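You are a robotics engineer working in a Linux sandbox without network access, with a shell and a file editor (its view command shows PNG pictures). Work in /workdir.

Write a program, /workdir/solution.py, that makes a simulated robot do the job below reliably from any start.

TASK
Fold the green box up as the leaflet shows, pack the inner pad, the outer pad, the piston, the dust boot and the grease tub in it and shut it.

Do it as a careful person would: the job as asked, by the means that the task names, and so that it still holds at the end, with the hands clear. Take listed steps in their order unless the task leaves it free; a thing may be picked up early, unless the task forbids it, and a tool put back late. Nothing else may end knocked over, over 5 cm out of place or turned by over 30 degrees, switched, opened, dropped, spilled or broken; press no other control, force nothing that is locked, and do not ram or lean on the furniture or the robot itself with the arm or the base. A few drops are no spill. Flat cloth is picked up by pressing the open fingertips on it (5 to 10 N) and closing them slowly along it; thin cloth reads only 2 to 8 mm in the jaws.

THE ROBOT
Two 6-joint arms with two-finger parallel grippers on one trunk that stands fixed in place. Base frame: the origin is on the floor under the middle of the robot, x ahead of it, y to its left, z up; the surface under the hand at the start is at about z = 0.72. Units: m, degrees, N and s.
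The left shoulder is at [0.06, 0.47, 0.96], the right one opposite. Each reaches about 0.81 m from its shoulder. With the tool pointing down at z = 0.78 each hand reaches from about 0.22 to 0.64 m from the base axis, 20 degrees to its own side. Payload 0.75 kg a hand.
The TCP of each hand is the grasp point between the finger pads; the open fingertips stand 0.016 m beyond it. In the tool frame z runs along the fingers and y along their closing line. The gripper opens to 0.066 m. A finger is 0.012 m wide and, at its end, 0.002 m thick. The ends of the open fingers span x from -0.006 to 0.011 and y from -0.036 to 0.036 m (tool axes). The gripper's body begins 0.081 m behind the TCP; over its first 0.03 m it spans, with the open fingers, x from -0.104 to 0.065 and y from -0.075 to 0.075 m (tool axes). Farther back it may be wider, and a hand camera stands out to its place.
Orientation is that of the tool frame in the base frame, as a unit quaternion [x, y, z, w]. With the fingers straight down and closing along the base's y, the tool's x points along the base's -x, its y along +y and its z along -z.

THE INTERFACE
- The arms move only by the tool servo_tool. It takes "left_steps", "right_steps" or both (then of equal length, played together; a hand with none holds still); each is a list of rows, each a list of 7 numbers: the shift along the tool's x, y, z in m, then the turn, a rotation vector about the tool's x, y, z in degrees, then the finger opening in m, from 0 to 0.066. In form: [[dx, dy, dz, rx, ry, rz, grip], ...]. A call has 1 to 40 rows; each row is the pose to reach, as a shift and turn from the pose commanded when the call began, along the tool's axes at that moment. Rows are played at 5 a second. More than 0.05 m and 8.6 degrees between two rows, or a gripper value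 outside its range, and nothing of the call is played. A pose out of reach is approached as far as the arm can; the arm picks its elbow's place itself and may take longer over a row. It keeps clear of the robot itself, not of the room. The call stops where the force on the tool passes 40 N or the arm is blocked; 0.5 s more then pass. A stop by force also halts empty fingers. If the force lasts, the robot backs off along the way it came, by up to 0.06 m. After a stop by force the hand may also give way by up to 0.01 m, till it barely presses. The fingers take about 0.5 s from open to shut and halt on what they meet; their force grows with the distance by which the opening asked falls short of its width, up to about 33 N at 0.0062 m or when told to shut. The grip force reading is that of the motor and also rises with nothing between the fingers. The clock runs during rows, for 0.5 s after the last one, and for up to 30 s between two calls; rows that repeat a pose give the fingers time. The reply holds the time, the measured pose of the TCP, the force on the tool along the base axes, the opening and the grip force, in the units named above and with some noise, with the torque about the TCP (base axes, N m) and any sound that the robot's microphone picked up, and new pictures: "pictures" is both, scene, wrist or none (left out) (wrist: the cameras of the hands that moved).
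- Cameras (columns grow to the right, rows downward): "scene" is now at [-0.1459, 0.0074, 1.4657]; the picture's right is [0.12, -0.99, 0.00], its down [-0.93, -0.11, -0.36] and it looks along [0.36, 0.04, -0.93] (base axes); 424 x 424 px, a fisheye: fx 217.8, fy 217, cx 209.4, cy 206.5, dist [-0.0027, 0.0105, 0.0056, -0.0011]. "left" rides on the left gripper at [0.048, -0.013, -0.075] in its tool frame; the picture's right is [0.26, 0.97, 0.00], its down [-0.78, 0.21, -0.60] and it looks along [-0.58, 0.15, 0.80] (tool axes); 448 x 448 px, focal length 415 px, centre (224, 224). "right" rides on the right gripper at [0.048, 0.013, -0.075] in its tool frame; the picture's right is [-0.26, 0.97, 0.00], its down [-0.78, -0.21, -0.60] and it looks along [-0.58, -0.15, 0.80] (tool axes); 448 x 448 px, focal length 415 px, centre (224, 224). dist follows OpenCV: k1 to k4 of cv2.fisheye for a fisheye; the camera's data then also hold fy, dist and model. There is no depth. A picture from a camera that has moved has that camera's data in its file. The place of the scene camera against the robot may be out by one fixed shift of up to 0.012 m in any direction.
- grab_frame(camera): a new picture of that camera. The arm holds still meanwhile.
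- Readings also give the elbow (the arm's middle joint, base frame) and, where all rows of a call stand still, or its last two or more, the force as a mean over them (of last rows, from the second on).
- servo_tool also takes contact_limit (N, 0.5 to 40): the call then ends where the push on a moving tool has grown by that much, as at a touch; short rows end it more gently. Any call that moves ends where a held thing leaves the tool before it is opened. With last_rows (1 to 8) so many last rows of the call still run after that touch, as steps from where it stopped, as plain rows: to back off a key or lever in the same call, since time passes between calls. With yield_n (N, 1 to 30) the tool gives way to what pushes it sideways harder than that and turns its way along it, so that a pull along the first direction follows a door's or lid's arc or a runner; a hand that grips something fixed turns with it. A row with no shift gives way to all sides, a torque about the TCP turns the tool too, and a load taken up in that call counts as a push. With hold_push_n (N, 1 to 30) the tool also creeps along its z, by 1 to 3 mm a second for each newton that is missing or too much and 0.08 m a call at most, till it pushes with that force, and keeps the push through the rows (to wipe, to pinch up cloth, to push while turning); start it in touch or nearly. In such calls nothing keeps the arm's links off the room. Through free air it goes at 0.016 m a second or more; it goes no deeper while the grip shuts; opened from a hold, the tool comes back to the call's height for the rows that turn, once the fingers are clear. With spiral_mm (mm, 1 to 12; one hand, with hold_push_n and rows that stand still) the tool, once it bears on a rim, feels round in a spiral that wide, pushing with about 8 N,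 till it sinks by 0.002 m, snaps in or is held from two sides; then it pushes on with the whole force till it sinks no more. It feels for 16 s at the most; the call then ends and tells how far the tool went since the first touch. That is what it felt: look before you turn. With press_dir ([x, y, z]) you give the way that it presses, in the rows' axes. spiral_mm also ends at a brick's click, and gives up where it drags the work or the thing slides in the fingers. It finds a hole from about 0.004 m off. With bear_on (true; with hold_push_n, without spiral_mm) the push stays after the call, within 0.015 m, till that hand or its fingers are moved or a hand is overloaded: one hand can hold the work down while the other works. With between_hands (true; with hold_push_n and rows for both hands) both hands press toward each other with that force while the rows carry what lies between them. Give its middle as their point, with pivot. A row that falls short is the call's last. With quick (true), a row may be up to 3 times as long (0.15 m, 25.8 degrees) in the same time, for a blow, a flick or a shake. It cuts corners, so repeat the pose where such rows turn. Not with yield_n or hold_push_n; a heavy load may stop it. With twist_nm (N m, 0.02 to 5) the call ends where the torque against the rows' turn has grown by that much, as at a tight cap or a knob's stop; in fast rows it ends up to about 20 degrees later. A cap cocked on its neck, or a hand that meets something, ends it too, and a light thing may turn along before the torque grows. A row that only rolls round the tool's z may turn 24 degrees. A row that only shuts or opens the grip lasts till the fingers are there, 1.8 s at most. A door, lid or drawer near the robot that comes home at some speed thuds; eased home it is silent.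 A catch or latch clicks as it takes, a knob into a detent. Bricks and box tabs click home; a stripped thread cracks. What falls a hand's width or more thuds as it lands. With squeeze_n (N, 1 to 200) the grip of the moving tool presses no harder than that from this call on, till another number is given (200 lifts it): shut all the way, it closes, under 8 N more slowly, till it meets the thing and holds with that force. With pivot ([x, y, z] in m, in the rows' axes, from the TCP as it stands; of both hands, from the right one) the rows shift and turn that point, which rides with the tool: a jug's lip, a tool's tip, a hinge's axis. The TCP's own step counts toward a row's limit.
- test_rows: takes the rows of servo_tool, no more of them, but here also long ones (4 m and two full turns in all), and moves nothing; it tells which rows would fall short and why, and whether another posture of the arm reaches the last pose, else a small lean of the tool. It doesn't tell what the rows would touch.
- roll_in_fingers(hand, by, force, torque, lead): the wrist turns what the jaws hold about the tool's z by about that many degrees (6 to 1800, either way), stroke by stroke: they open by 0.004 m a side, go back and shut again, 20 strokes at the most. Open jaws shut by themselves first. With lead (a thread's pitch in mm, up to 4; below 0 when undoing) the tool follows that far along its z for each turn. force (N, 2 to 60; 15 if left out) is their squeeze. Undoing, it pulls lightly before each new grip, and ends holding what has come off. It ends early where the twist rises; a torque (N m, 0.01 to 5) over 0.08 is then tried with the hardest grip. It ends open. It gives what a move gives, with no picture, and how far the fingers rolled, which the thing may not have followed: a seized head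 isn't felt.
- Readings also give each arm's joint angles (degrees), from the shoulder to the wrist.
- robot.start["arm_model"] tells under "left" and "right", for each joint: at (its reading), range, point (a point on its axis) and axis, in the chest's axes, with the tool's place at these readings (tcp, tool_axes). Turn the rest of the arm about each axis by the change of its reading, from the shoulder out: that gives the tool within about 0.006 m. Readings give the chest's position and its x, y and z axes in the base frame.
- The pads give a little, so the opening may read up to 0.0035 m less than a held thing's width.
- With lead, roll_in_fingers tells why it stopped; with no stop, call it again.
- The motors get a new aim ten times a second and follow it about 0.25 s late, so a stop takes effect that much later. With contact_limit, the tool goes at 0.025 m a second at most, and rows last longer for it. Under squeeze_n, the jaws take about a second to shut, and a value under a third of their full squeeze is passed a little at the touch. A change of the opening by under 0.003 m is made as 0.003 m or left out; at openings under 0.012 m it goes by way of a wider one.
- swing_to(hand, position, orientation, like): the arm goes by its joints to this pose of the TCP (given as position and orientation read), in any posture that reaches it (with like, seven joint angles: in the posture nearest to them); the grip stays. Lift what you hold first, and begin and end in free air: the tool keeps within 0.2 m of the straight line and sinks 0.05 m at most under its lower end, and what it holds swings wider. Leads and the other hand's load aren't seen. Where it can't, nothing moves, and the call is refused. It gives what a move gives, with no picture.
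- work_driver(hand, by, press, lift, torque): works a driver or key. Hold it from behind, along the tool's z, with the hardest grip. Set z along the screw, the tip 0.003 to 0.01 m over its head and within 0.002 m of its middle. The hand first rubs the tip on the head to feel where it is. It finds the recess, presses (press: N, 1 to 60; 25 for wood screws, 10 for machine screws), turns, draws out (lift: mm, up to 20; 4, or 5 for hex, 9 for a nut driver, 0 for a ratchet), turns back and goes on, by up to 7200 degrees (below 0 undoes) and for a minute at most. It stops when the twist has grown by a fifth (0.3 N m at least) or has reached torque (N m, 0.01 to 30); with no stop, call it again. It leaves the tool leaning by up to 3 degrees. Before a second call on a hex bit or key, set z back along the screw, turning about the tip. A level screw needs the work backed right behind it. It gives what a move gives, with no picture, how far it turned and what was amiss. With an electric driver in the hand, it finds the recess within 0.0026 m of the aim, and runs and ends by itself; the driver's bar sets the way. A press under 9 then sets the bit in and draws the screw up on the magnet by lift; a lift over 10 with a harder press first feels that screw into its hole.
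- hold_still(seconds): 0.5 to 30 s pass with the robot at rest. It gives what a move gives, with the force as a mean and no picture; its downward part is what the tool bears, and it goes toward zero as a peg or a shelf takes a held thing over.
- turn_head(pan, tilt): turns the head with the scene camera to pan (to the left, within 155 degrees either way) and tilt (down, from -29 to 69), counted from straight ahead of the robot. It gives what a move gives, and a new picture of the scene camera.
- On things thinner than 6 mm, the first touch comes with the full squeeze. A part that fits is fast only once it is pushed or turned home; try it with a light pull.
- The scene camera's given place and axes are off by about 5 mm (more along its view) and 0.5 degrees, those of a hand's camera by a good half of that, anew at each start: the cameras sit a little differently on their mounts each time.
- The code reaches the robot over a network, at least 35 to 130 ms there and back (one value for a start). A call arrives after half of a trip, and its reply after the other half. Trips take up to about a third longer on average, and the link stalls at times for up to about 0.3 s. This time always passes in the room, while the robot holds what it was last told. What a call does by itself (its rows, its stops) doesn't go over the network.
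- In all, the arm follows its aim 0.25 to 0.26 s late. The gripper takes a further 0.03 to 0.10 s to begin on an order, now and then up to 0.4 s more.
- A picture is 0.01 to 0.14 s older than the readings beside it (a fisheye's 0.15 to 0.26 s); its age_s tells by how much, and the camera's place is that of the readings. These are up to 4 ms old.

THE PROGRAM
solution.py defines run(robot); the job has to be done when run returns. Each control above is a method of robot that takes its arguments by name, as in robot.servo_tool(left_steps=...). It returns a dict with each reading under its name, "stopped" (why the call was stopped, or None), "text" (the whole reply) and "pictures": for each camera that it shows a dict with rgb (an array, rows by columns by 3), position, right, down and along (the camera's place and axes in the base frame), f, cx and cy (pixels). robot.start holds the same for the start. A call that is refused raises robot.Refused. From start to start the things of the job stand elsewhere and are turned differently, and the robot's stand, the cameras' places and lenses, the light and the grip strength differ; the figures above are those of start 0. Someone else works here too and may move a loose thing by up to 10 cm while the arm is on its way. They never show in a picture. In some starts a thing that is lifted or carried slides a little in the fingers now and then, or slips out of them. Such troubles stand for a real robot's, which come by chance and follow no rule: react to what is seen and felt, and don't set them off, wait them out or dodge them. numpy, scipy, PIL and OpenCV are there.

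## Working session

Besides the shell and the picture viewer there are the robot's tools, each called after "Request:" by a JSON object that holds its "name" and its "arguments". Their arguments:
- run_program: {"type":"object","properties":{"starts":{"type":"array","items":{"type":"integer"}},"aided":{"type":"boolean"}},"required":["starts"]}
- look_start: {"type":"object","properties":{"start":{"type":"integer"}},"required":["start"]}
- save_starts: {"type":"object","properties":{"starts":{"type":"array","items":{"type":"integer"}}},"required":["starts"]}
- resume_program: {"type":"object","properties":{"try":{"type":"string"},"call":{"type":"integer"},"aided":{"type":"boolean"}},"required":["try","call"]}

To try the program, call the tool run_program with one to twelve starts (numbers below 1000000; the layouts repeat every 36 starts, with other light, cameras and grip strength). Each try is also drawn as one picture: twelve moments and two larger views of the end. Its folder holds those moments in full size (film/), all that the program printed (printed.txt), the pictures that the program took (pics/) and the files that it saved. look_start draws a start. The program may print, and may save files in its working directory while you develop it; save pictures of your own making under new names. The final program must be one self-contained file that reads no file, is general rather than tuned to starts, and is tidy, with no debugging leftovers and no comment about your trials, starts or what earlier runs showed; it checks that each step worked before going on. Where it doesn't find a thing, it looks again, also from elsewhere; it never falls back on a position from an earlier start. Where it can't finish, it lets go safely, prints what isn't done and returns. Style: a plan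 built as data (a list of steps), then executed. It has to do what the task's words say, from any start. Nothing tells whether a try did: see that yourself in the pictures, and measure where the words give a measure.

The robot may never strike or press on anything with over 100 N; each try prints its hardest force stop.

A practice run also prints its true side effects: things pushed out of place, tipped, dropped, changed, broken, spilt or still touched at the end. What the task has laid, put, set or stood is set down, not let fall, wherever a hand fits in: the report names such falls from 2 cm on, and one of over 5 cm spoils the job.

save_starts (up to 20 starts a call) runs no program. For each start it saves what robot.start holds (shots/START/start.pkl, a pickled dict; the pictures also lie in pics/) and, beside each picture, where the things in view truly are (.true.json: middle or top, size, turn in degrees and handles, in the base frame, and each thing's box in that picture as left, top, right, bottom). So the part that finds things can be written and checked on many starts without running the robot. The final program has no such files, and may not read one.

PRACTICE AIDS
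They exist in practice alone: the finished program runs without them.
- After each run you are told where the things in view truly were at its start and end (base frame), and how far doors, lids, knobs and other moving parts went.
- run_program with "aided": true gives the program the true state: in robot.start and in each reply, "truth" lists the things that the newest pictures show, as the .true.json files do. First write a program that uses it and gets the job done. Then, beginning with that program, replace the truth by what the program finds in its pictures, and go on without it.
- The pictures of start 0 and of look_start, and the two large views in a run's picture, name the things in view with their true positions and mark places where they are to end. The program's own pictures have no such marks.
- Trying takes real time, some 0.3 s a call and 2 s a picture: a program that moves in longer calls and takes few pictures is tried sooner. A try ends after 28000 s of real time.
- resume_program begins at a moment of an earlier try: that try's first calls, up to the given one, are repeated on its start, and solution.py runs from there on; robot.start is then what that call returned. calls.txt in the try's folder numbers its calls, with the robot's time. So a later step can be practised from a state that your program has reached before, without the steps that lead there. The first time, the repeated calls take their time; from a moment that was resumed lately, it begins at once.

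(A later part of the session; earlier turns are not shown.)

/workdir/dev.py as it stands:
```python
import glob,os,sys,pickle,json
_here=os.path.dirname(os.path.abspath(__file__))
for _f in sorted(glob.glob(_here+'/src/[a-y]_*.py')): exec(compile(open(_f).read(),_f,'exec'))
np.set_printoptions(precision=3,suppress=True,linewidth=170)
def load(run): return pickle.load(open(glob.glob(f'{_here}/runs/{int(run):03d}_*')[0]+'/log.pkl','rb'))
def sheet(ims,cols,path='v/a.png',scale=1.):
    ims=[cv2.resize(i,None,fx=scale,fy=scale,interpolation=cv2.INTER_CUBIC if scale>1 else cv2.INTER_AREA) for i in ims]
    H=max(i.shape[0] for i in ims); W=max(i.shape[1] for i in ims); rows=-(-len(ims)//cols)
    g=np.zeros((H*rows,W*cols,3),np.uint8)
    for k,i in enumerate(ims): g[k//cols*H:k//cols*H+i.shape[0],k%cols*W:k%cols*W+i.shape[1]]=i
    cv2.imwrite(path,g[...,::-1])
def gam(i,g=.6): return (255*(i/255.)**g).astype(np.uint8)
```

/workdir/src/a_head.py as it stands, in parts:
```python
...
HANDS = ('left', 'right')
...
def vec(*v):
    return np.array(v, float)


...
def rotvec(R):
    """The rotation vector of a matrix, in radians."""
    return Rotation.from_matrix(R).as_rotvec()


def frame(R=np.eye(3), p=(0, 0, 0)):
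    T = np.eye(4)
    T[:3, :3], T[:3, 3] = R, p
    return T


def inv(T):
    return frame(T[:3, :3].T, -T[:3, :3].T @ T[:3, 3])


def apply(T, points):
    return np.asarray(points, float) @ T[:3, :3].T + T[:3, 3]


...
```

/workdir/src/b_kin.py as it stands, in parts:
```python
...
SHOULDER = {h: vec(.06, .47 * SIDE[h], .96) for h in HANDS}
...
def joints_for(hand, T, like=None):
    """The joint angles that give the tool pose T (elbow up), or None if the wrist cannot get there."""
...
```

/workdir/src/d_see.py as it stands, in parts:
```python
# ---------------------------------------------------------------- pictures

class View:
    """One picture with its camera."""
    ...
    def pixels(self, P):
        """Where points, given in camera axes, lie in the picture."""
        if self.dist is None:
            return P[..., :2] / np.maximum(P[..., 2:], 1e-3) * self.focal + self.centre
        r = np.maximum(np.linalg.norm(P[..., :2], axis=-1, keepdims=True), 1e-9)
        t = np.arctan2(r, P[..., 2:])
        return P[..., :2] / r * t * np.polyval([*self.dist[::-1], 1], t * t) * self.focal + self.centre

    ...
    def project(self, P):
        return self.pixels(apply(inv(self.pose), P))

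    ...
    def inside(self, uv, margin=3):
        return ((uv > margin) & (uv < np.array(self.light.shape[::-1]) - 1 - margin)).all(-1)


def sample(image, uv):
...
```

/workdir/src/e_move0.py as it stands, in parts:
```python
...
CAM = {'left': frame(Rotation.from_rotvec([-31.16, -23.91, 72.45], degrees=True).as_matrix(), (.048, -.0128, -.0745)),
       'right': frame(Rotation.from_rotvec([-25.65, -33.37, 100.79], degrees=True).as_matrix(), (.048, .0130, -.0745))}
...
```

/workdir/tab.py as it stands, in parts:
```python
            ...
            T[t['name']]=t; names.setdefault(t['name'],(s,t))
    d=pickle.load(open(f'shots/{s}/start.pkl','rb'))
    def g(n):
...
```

Request:
{"name": "run_program", "arguments": {"starts": [34]}}

```text
start 34: the program ran to its end; ended at 109 s after 108 calls; force stops 2, the hardest at 40 N; side effects: none; picture: runs/005_start34/film.png
truly, at the start (base frame, m): green box middle [0.419, 0.02, 0.721], turned -4.0 degrees; inner pad middle [0.285, -0.14, 0.728], turned -55.0 degrees; green box inside top [0.419, 0.022, 0.723], turned -4.0 degrees; outer pad middle [0.587, -0.21, 0.728], turned -152.0 degrees; piston middle [0.32, -0.273, 0.733], turned 165.0 degrees; dust boot middle [0.4, -0.21, 0.728], turned -4.0 degrees; grease tub middle [0.615, -0.116, 0.732], turned -122.0 degrees; green box back wall middle [0.426, 0.12, 0.721], turned to -0.0 degrees (shut 90.0, open 0.0); green box left side middle [0.293, 0.028, 0.721], turned to 0.0 degrees (shut 90.0, open 0.0); green box front wall middle [0.412, -0.081, 0.721], turned to -0.0 degrees (shut 90.0, open 0.0); green box right side middle [0.544, 0.011, 0.721], turned to 0.0 degrees (shut 90.0, open 0.0); green box left back ear middle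 [0.3, 0.128, 0.721], turned to 0.0 degrees (shut 90.0, open 0.0); green box right back ear middle [0.551, 0.111, 0.721], turned to 0.0 degrees (shut 90.0, open 0.0); green box wall top middle [0.41, -0.108, 0.721], turned to -0.0 degrees (shut 90.0, open 0.0); green box lid middle [0.432, 0.216, 0.721], turned to 0.0 degrees (shut 90.0, open 0.0); green box left front ear middle [0.286, -0.074, 0.721], turned to -0.0 degrees (shut 90.0, open 0.0)
truly, at the end (base frame, m): green box middle [0.43, 0.007, 0.722], turned -5.0 degrees; inner pad middle [0.285, -0.142, 0.728], turned -54.0 degrees; green box inside top [0.43, 0.009, 0.723], turned -5.0 degrees; outer pad middle [0.587, -0.21, 0.728], turned -152.0 degrees; piston middle [0.32, -0.273, 0.733], turned 165.0 degrees; dust boot middle [0.4, -0.21, 0.728], turned -4.0 degrees; grease tub middle [0.615, -0.116, 0.732], turned -122.0 degrees; green box lid middle [0.445, 0.203, 0.721], turned to 0.0 degrees (shut 90.0, open 0.0); green box lid flap middle [0.453, 0.294, 0.722], turned to 0.1 degrees (shut 90.0, open 0.0); green box left lid wing middle [0.331, 0.215, 0.722], turned to 0.2 degrees (shut 90.0, open 0.0); green box back wall middle [0.438, 0.108, 0.722], turned to -0.0 degrees (shut 90.0, open 0.0); green box right lid wing middle [0.561, 0.197, 0.722], turned to 0.1 degrees (shut 90.0, open 0.0); green box left back ear middle [0.313, 0.117, 0.722], turned to 0.1 degrees (shut 90.0, open 0.0); green box right back ear middle [0.563, 0.097, 0.722], turned to 0.2 degrees (shut 90.0, open 0.0); green box left side middle [0.305, 0.017, 0.722], turned to 0.1 degrees (shut 90.0, open 0.0); green box right side middle [0.555, -0.003, 0.722], turned to 0.1 degrees (shut 90.0, open 0.0)
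truly, parts that move: green box back wall turns from 90 (shut) to 0 (open) degrees: -0 at the start, -0.1 to 0.1 on the way, -0 at the end; green box left side turns from 90 (shut) to 0 (open) degrees: 0 at the start, 0 to 0.1 on the way, 0.1 at the end; green box front wall turns from 90 (shut) to 0 (open) degrees: -0 at the start, -0 to 0.1 on the way, 0.1 at the end; green box right side turns from 90 (shut) to 0 (open) degrees: 0 at the start, 0 to 0.1 on the way, 0.1 at the end; green box left back ear turns from 90 (shut) to 0 (open) degrees: 0 at the start, 0 to 0.1 on the way, 0.1 at the end; green box right back ear turns from 90 (shut) to 0 (open) degrees: 0 at the start, 0 to 0.2 on the way, 0.2 at the end; green box wall top turns from 90 (shut) to 0 (open) degrees: -0 at the start, -0 to -0 on the way, -0 at the end; green box lid turns from 90 (shut) to 0 (open) degrees: 0 at the start, 0 to 0.1 on the way, 0 at the end
asured one
time: 100.1
left_position: [0.4288, 0.2124, 0.7402]
left_orientation: [0.0, 1.0, -0.017, 0.016]
left_contact_force: [-5.6, 3.1, 2.8]
left_torque: [-0.14, -0.32, -0.05]
left_gripper_width: 0.0003
left_grasp_force: 0.5
left_joint angles: [34.7, 38.7, 0.0, 97.7, 0.9, 41.1, 33.9]
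left_elbow: [0.2521, 0.3369, 1.157]
right_position: [0.3299, -0.4701, 1.0509]
right_orientation: [0.002, 1.0, 0.004, -0.004]
right_contact_force: [-1.1, 0.3, -1.3]
right_torque: [-0.05, -0.11, -0.03]
right_gripper_width: 0.0659
right_grasp_force: 0.0
right_joint angles: [-0.4, -16.5, 0.0, 109.2, 0.5, 87.9, -0.3]
right_elbow: [0.032, -0.4699, 1.2649]
left joints allow a turn about the tool's z of: [210.0, -140.0]
chest position: [-0.0002, 0.0001, 0.96]
chest axes: [[1.0, 0.0, 0.0001], [0.0, 1.0, 0.0], [-0.0001, 0.0, 1.0]]
head pan, tilt: [-18.7, 65.0]
stops so far: 2, the hardest at 40 N
stopped in row 1 (left hand): the force on the tool passed its limit at 40 N (the readings are from after the stop); the commanded pose is now the measured one
stopped: stopped in row 6 (left hand): the force on the tool changed by as much as was asked; the commanded pose now lies on the row's line, as far along as the tool got
time: 103.1
left_position: [0.4218, 0.219, 0.7655]
left_orientation: [-0.001, 1.0, -0.003, 0.003]
left_contact_force: [3.0, -4.0, -3.6]
left_torque: [-0.18, -0.41, -0.02]
left_gripper_width: 0.0
left_grasp_force: 0.1
left_joint angles: [34.7, 35.0, 0.0, 98.5, 0.2, 46.0, 34.6]
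left_elbow: [0.242, 0.3441, 1.1721]
right_position: [0.3299, -0.4701, 1.0509]
right_orientation: [0.002, 1.0, 0.004, -0.004]
right_contact_force: [-1.0, 1.8, -0.1]
right_torque: [-0.01, -0.06, -0.03]
right_gripper_width: 0.0659
right_grasp_force: 0.0
right_joint angles: [-0.4, -16.5, 0.0, 109.2, 0.5, 87.9, -0.3]
right_elb
[0.4209, 0.2205, 0.7655] [7.1, -4.4, -4.2]
time: 106.9
left_position: [0.4229, 0.2192, 0.7398]
left_orientation: [-0.001, 1.0, -0.004, 0.008]
left_contact_force: [-7.7, 5.0, 17.2]
left_mean force: [-1.07, 1.08, 5.93]
left_still pressing with: 10
left_torque: [0.32, 0.66, 0.04]
left_gripper_width: 0.0
left_grasp_force: 0.1
left_joint angles: [34.7, 38.3, 0.0, 98.6, -0.1, 42.2, 34.8]
left_elbow: [0.2511, 0.338, 1.158]
right_position: [0.3299, -0.4701, 1.0509]
right_orientation: [0.002, 1.0, 0.004, -0.004]
right_contact_force: [-0.5, -0.3, -0.3]
right_mean force: [-0.77, 0.33, -0.22]
right_torque: [-0.06, -0.06, -0.01]
right_gripper_width
[0.4172, 0.2231, 0.7462] [3.8, -2.9, -7.8]
```

```bash
cd /workdir; cut -c1-200 runs/005*/printed.txt | grep -v '^right\|elbow\|joint\|grasp\|width\|chest\|head\|orient' ; python3 - <<'E'
from dev import *
L=load(5)
for e in L:
    t=e.get('tag')
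    if t in('far',):
        r=e['reply']; s=''
        for h in HANDS:
            q=np.delete(r[h+'_joint angles'],2); T=frame(Rotation.from_quat(r[h+'_orientation']).as_matrix(),r[h+'_position']); qc=joints_for(h,e['cmd'][h])
            s+=f"{qc[2]:5.1f} "+' '.join(f'{x:5.2f}' for x in qc-joints_for(h,T))+(' F'+' '.join(f'{x:3.0f}' for x in r[h+'_contact_force']))+' | '
        print(s)
for t in ('pressfar','pressnear'):
  for e in L:
    if e.get('tag')==t:
        r=e['reply']; h='left'; T=frame(Rotation.from_quat(r[h+'_orientation']).as_matrix(),r[h+'_position']); qc=joints_for(h,e['cmd'][h])
        print(f"{e['cmd'][h][2,3]*1000:.0f}",*(T[:3,3]*1000).round(1),' '.join(f'{x:5.1f}' for x in qc-joints_for(h,T)),'F',*np.round(r[h+'_contact_force']).astype(int))
E
```

```text
stopped: stopped in row 1 (left hand): the force on the tool passed its limit at 40 N (the readings are from after the stop); the commanded pose is now the measured one
time: 75.7
left_position: [0.4289, 0.0077, 0.7406]
left_contact_force: [4.1, -5.6, -1.8]
left_torque: [-0.19, -0.28, -0.03]
stops so far: 1, the hardest at 40 N
stopped in row 1 (left hand): the force on the tool passed its limit at 40 N (the readings are from after the stop); the commanded pose is now the measured one
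stopped: stopped in row 6 (left hand): the force on the tool changed by as much as was asked; the commanded pose now lies on the row's line, as far along as the tool got
time: 78.7
left_position: [0.4184, 0.0212, 0.7655]
left_contact_force: [-2.8, 2.3, -0.9]
left_torque: [-0.27, -0.29, 0.03]
[0.4184, 0.0213, 0.7655] [-2.9, 2.8, -0.7]
time: 82.7
left_position: [0.4204, 0.0193, 0.74]
left_contact_force: [-15.2, 18.7, 13.2]
left_mean force: [-9.48, 10.99, 5.78]
left_still pressing with: 10
left_torque: [0.34, 0.24, -0.02]
[0.4164, 0.0247, 0.7403] [16.3, -21.0, -8.7]
stopped: stopped in row 1 (left hand): the force on the tool passed its limit at 40 N (the readings are from after the stop); the commanded pose is now the measured one
time: 100.1
left_position: [0.4288, 0.2124, 0.7402]
left_contact_force: [-5.6, 3.1, 2.8]
left_torque: [-0.14, -0.32, -0.05]
stops so far: 2, the hardest at 40 N
stopped in row 1 (left hand): the force on the tool passed its limit at 40 N (the readings are from after the stop); the commanded pose is now the measured one
stopped: stopped in row 6 (left hand): the force on the tool changed by as much as was asked; the commanded pose now lies on the row's line, as far along as the tool got
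time: 103.1
left_position: [0.4218, 0.219, 0.7655]
left_contact_force: [3.0, -4.0, -3.6]
left_torque: [-0.18, -0.41, -0.02]
[0.4209, 0.2205, 0.7655] [7.1, -4.4, -4.2]
time: 106.9
left_position: [0.4229, 0.2192, 0.7398]
left_contact_force: [-7.7, 5.0, 17.2]
left_mean force: [-1.07, 1.08, 5.93]
left_still pressing with: 10
left_torque: [0.32, 0.66, 0.04]
[0.4172, 0.2231, 0.7462] [3.8, -2.9, -7.8]
 72.0  0.22  0.15 -0.02 -0.03  0.52  0.21 F -0   2  -0 |  72.0 -0.04  0.31  0.11  0.66  0.21 -0.18 F -2  -2   2 | 
 72.4  0.13 -0.20  0.16  0.28  0.68  0.00 F  8  -8   1 |  72.4 -0.01 -0.17  0.13  0.70  0.27 -0.17 F -1  -1  -0 | 
 72.8  0.11 -0.61  0.25  0.22  0.21  0.21 F 10  -8  -2 |  72.8  0.01 -0.59  0.40  0.82  0.11 -0.10 F  7   6   0 | 
 73.2  0.14 -0.98  0.39  0.08  0.37  0.15 F 11 -12  -3 |  73.2 -0.01 -0.98  0.25  0.84  0.41 -0.15 F  9   8  -2 | 
 74.0  0.17 -1.47  0.59 -0.05  0.03  0.28 F 14 -13  -4 |  74.0  0.05 -1.73  0.32  0.78  0.22 -0.11 F 14  13  -4 | 
 74.8  0.15 -1.26  0.19 -0.09  0.35  0.22 F 14 -14  -3 |  74.8  0.05 -1.91  0.38  0.65  0.22  0.11 F 13  14  -5 | 
 75.6  0.04 -1.50  0.76  0.20 -0.18  0.37 F 13 -14  -4 |  75.6  0.08 -1.86  0.31  0.59  0.38 -0.02 F 14  13  -6 | 
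 75.2  0.00 -0.88  0.10 -0.18 -0.38  0.03 F  8  -8  -2 |  75.2 -0.06 -1.48 -0.02  0.43 -0.17 -0.56 F  9  10  -4 | 
 74.8 -0.12 -0.46 -0.27 -0.12 -0.30 -0.18 F -1   0  -2 |  74.8 -0.17 -1.08  0.03  0.42 -0.72 -0.53 F -3  -4  -4 | 
 74.4 -0.09 -0.11  0.16 -0.37 -0.76 -0.07 F -9   8  -2 |  74.4 -0.21 -0.68 -0.07  0.51 -0.72 -0.45 F -2  -2  -1 | 
 74.0 -0.16  0.37 -0.22 -0.05 -0.65 -0.20 F-10   9  -1 |  74.0 -0.32 -0.29 -0.33  0.53  0.02 -0.53 F  2   4   1 | 
 73.6 -0.04  0.83 -0.49 -0.31 -0.37  0.16 F-10   9   1 |  73.6 -0.28  0.22 -0.44  0.60 -0.23 -0.48 F -9  -9   0 | 
 73.2 -0.16  1.03 -0.51 -0.08 -0.07 -0.23 F-10  11   2 |  73.2 -0.22  0.43 -0.01  0.50 -0.56 -0.38 F-13 -12   1 | 
 72.8 -0.04  0.86 -0.42 -0.38 -0.34  0.13 F-12  11   1 |  72.8 -0.12  0.47 -0.03  0.22 -0.43 -0.15 F-10  -9   2 | 
 72.4 -0.14  0.64 -0.10  0.09 -0.53 -0.34 F-13  13   0 |  72.4 -0.13  0.31  0.18  0.17 -0.73 -0.24 F-11 -12   1 | 
 71.6 -0.06  0.61  0.04 -0.35 -0.81 -0.05 F-13  12   2 |  71.6 -0.27  0.42 -0.16  0.43 -0.51 -0.53 F-13 -11   2 | 
 70.8 -0.20  0.87 -0.35 -0.10 -0.52 -0.35 F-13  13   2 |  70.8 -0.12  0.49 -0.31  0.24 -0.51 -0.28 F-12 -12   2 | 
 70.0 -0.08  0.95 -0.62 -0.39 -0.15  0.00 F-15  13   2 |  70.0 -0.24  0.53 -0.29  0.40 -0.30 -0.32 F-14 -12   2 | 
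 70.0 -0.08  0.83 -0.33 -0.30 -0.23 -0.14 F-13  13   1 |  70.0 -0.26  0.51 -0.26  0.49 -0.23 -0.38 F-11 -12   2 | 
 70.0 -0.07  0.79 -0.24 -0.30 -0.28 -0.13 F-14  12   2 |  70.0 -0.25  0.47 -0.18  0.49 -0.27 -0.37 F-12 -11   2 | 
 70.4  0.04  0.45  0.05  0.01  0.08  0.08 F -4   4  -0 |  70.4 -0.16 -0.06  0.48  0.63 -0.08 -0.11 F  2   3   2 | 
 70.8  0.01  0.07  0.37  0.42  0.37 -0.12 F  6  -5  -0 |  70.8 -0.06 -0.44  0.43  0.86  0.25 -0.00 F  6   5   1 | 
 71.2  0.14 -0.34  0.43 -0.14  0.24  0.32 F  7  -6   0 |  71.2 -0.01 -0.77  0.12  0.73  0.48 -0.15 F  3   4  -2 | 
 71.6  0.23 -0.79  0.67  0.17 -0.05  0.28 F  8  -8  -2 |  71.6  0.07 -1.22  0.46  0.43  0.36  0.03 F 10   8  -4 | 
 72.0  0.13 -1.10  0.47  0.30  0.29  0.12 F 13 -12  -3 |  72.0 -0.09 -1.56  0.51  0.81  0.23 -0.28 F  8   7  -2 | 
 72.4  0.22 -1.34  0.21 -0.09  0.49  0.45 F 14 -14  -4 |  72.4 -0.01 -2.00  0.38  0.49  0.40  0.13 F 11  12  -6 | 
 72.8  0.14 -1.54  0.44  0.28  0.21  0.33 F 15 -14  -4 |  72.8  0.02 -2.01  0.22  0.70  0.49  0.07 F 14  15  -6 | 
 73.2  0.26 -1.45  0.38 -0.02  0.28  0.53 F 14 -14  -5 |  73.2  0.03 -1.99  0.27  0.64  0.27  0.09 F 14  15  -6 | 
 74.0  0.23 -1.22 -0.04  0.04  0.65  0.33 F 14 -14  -4 |  74.0  0.03 -1.91  0.16  0.69  0.48  0.13 F 14  13  -5 | 
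760 420.7 18.1 770.0  -0.1   1.0   0.0  -0.0  -0.4  -0.1 F 1 -1 4
756 420.4 18.2 765.2  -0.1   1.0  -0.2  -0.0  -0.2  -0.1 F 0 0 5
752 419.7 19.3 758.8  -0.0   0.8  -0.3  -0.1  -0.2  -0.0 F -11 13 5
748 419.9 19.3 755.0  -0.0   0.8  -0.3  -0.1  -0.3  -0.0 F -10 13 4
744 419.5 19.5 751.4  -0.1   0.9  -0.4   0.0  -0.4   0.0 F -11 15 5
740 419.6 19.4 746.2  -0.1   0.6   0.0  -0.0  -0.6   0.0 F -15 18 5
736 420.3 18.5 743.6  -0.1   0.8  -0.0   0.0  -0.4   0.0 F -9 12 4
732 420.4 18.5 740.3  -0.1   0.7   0.3   0.0  -0.8   0.0 F -17 19 6
728 420.8 18.0 740.3  -0.0   1.2   0.0  -0.0  -0.8  -0.0 F -15 17 10
724 422.0 16.9 740.0  -0.0   1.5   0.2  -0.0  -1.0   0.1 F -3 3 16
720 422.7 16.0 740.1  -0.1   2.0   0.1   0.0  -1.0   0.1 F -11 11 16
716 424.7 13.6 740.1  -0.0   2.2   0.4  -0.1  -0.9   0.1 F -14 17 18
712 424.9 13.4 740.0  -0.1   2.6   0.4   0.1  -1.3   0.0 F -16 20 22
708 426.0 12.2 739.9  -0.0   2.9   0.5  -0.0  -1.4   0.1 F -12 15 25
704 426.5 11.4 739.9  -0.0   3.3   0.5  -0.0  -1.6   0.1 F -17 22 28
700 428.9 7.7 740.6  -0.1   3.5   1.0   0.0  -1.4   0.0 F 4 -6 -2
760 425.8 214.8 781.7   0.1   2.5   0.6  -0.7  -1.4   0.5 F 3 -2 5
756 425.7 214.9 777.4   0.1   2.5   0.5  -0.7  -1.3   0.5 F 4 -2 5
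752 425.8 215.0 772.7   0.1   2.5   0.5  -0.7  -1.2   0.6 F 4 -3 4
748 425.0 215.4 767.6   0.1   2.3   0.4  -0.7  -1.3   0.6 F -2 0 4
744 424.9 215.5 762.6   0.1   2.3   0.3  -0.7  -1.1   0.6 F -2 2 6
740 424.8 215.6 758.6   0.1   2.3   0.2  -0.7  -1.1   0.6 F -2 1 6
736 424.8 215.4 754.6   0.1   2.3   0.2  -0.7  -1.1   0.6 F -2 2 4
732 424.9 215.5 750.6   0.1   2.3   0.2  -0.8  -1.0   0.7 F -2 1 6
728 424.7 215.4 746.6   0.1   2.4   0.1  -0.8  -1.0   0.6 F -2 1 4
724 423.9 215.8 741.5   0.1   2.2   0.1  -0.8  -1.1   0.7 F -5 4 6
720 424.3 215.5 740.1   0.1   2.7  -0.1  -0.8  -1.1   0.6 F -5 4 8
716 424.5 215.3 739.9   0.1   3.2  -0.1  -0.8  -1.6   0.6 F -8 6 15
712 425.5 214.9 739.8   0.1   3.7  -0.2  -0.7  -1.8   0.5 F -12 11 22
708 426.0 214.5 739.8   0.1   4.3  -0.3  -0.8  -2.1   0.7 F -16 11 27
704 427.8 212.9 739.7   0.0   4.7  -0.2  -0.8  -2.2   0.6 F -19 13 31
700 428.8 212.4 740.2   0.1   5.4  -0.3  -0.9  -2.4   0.7 F -6 3 3
```

```bash
cd /workdir
python3 - <<'E'
from dev import *
ims=[]
for s in range(36):
    d=pickle.load(open(f'shots/{s}/start.pkl','rb')); v=View(d['pictures']['scene'])
    x,y=np.meshgrid(np.arange(.95,.05,-.005),np.arange(.7,-.55,-.005),indexing='ij')
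    im=sample(v.rgb,v.project(np.stack([x,y,0*x+.72],-1))).astype(np.uint8).copy()
    for h in HANDS: cv2.circle(im,(int((.7-SHOULDER[h][1])/.005),int((.95-.06)/.005)),int(.6/.005),(0,255,255),1)
    cv2.putText(im,str(s),(2,14),0,.5,(255,0,0),2); ims.append(im)
sheet(ims,6)
E
```

```text
(no output)
```

View /workdir/v/a.png

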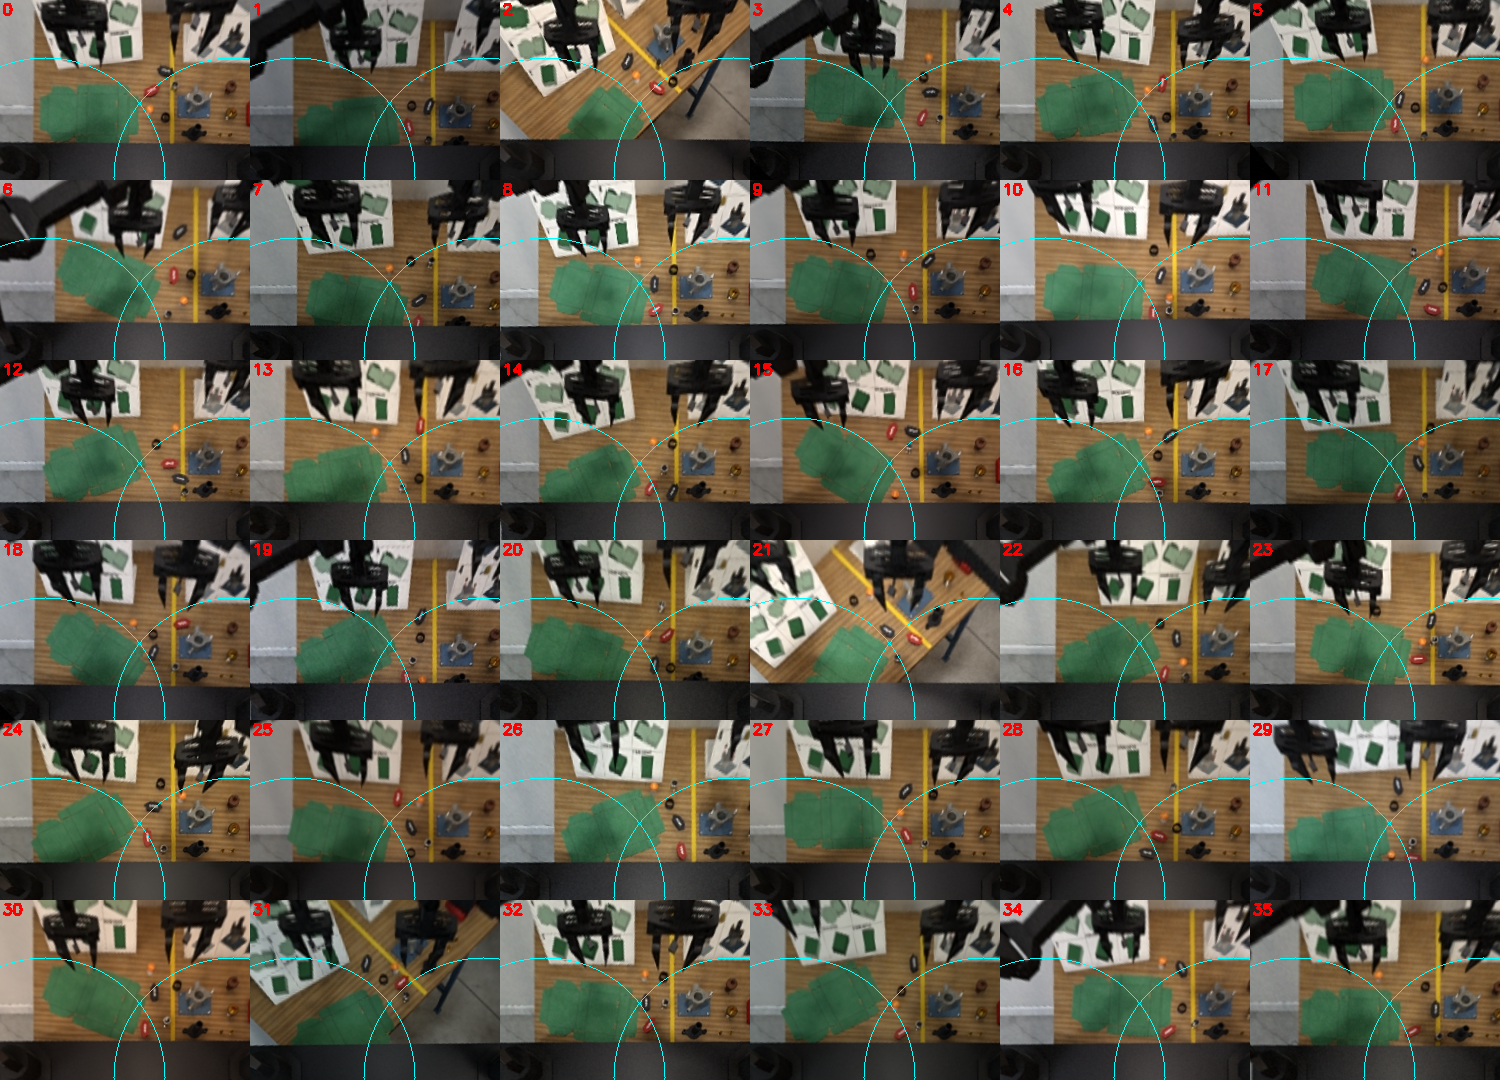

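```bash
cd /workdir
cat > tipfit.py <<'E'
from dev import *
from scipy.optimize import least_squares
L=load(4)
for h in HANDS:
    Ms=[inv(frame(Rotation.from_quat(e['last'][h+'_orientation']).as_matrix(),e['last'][h+'_position']))@View(e['pic']).pose for e in L if e.get('snap')==h]
    print(h,np.mean([M[:3,3] for M in Ms],0)*1000,np.std([M[:3,3] for M in Ms],0)*1000,np.degrees(np.mean([rotvec(M[:3,:3]) for M in Ms],0)))
def lines(g,w=.066):
    xa,xb,y0,t,ta,ti,tb,to=g; out=[]
    for s in(-1,1):
        A=vec(xa,s*(w*500+y0),16);B=vec(xb,s*(w*500+y0),16);C=B+(0,s*t,0)
        for P,d,rng in((A,vec(-ta,s*ti,-1),np.linspace(1.5,30,20)),(A,B-A,np.linspace(.2,.8,8)),(C,vec(tb,s*to,-1),np.linspace(1.5,14,12))):
            out+=[(P+d*r,d,vec(2.5,s*(w*500+4),-5)) for r in rng]
    return [np.array(x)/1000 for x in zip(*out)]
def proj(v,h,P,c): return v.pixels(apply(inv(frame(p=c[:3]/1000)@CAM[h]@frame(cv2.Rodrigues(np.radians(c[3:]))[0])),P))
def measure(v,h,g,c,reach):
    P,d,m=lines(g); uv=proj(v,h,P,c); t=proj(v,h,P+d*.01,c)-uv; n=t[:,::-1]*(1,-1); n/=np.linalg.norm(n,axis=1)[:,None]; n*=np.sign((n*(uv-proj(v,h,m,c))).sum(1))[:,None]
    st=np.arange(-reach-2,reach+2.1,.5); pr=sample(v.light,uv[:,None]+n[:,None]*st[:,None]); sl=pr[:,5:-3]-pr[:,3:-5]
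    sc=sl/(pr[:,:-8]+10)*(pr[:,:-8]<50)*(pr[:,8:]>50); k=sc.argmax(1); r=np.arange(len(k))
    kk=np.clip(k[:,None]+np.arange(-2,3),0,sl.shape[1]-1); k=kk[r,sl[r[:,None],kk].argmax(1)]
    return uv+n*st[4:-4][k][:,None],n,(sc.max(1)>.3)&v.inside(uv)
V=[(h,View(pickle.load(open(f'shots/{s}/start.pkl','rb'))['pictures'][h])) for s in range(36) for h in HANDS]
g=vec(-2.5,7.5,0,1,.35,.08,.35,.42); C=np.zeros((len(V),6)); sg=vec(2,2,2,.2,.2,.2)
for reach in (30,20,10,5,3,3):
    M=[measure(v,h,g,c,reach) for (h,v),c in zip(V,C)]
    def r1(i,g,c): u,n,ok=M[i]; return ((proj(V[i][1],V[i][0],lines(g)[0],c)-u)*n).sum(1)*ok
    for it in range(4):
        Hg=np.eye(8)*1e-3; bg=np.zeros(8); st=[]
        for i in range(len(V)):
            r=r1(i,g,C[i]); J=np.array([(r1(i,g+e[:8]*1e-4,C[i]+e[8:]*1e-4)-r)/1e-4 for e in np.eye(14)]).T; s=max(.5,reach/5); w=1/(1+(r/s)**2)/s**2/4
            H=J.T@(J*w[:,None]); b=-J.T@(w*r); H[8:,8:]+=np.diag(1/sg**2); b[8:]-=C[i]/sg**2; K=np.linalg.inv(H[8:,8:])
            Hg+=H[:8,:8]-H[:8,8:]@K@H[8:,:8]; bg+=b[:8]-H[:8,8:]@K@b[8:]; st.append((K,H,b))
        Hg+=np.diag([0,0,0,0,100,400,100,100]); dg=np.linalg.solve(Hg,bg); g=g+dg
        for i,(K,H,b) in enumerate(st): C[i]+=K@(b[8:]-H[8:,:8]@dg)
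    print(g,np.median([np.median(np.abs(r1(i,g,C[i])[M[i][2]])) for i in range(len(V))]))
print(C[::2].mean(0),C[1::2].mean(0),C.std(0),np.abs(C).max(0)); print(C[68:70])
E
time python3 tipfit.py
```

```text
left [ 48.198 -12.764 -74.061] [0.451 0.517 0.28 ] [-31.167 -23.978  72.355]
right [ 47.276  12.504 -73.23 ] [0.274 0.281 0.288] [-25.649 -33.356 100.74 ]
[-1.84   7.543  0.064  6.685  0.363  0.099  0.209  0.413] 0.8087995057719796
[-1.839  7.657  0.035  2.996  0.356  0.097  0.203  0.43 ] 0.4592317780732998
[-1.87   7.576  0.029  3.443  0.365  0.102  0.199  0.442] 0.2409226737678411
[-1.874  7.566  0.027  3.518  0.367  0.103  0.201  0.434] 0.15678760459248034
[-1.873  7.584  0.026  3.449  0.365  0.102  0.205  0.422] 0.05498690867300664
[-1.878  7.601  0.026  3.402  0.364  0.102  0.204  0.425] 0.03014053292613461
[ 0.118 -0.392 -0.229  0.    -0.006 -0.019] [-0.118 -0.249  0.628  0.01  -0.017  0.049] [2.496 1.778 2.759 0.048 0.039 0.159] [6.013 4.651 6.923 0.118 0.15  0.41 ]
[[ 0.293 -0.479 -3.957 -0.005  0.041 -0.301]
 [ 4.537  4.21  -6.372  0.03   0.031  0.057]]
real	0m7.628s
user	0m7.148s
sys	0m0.554s
```

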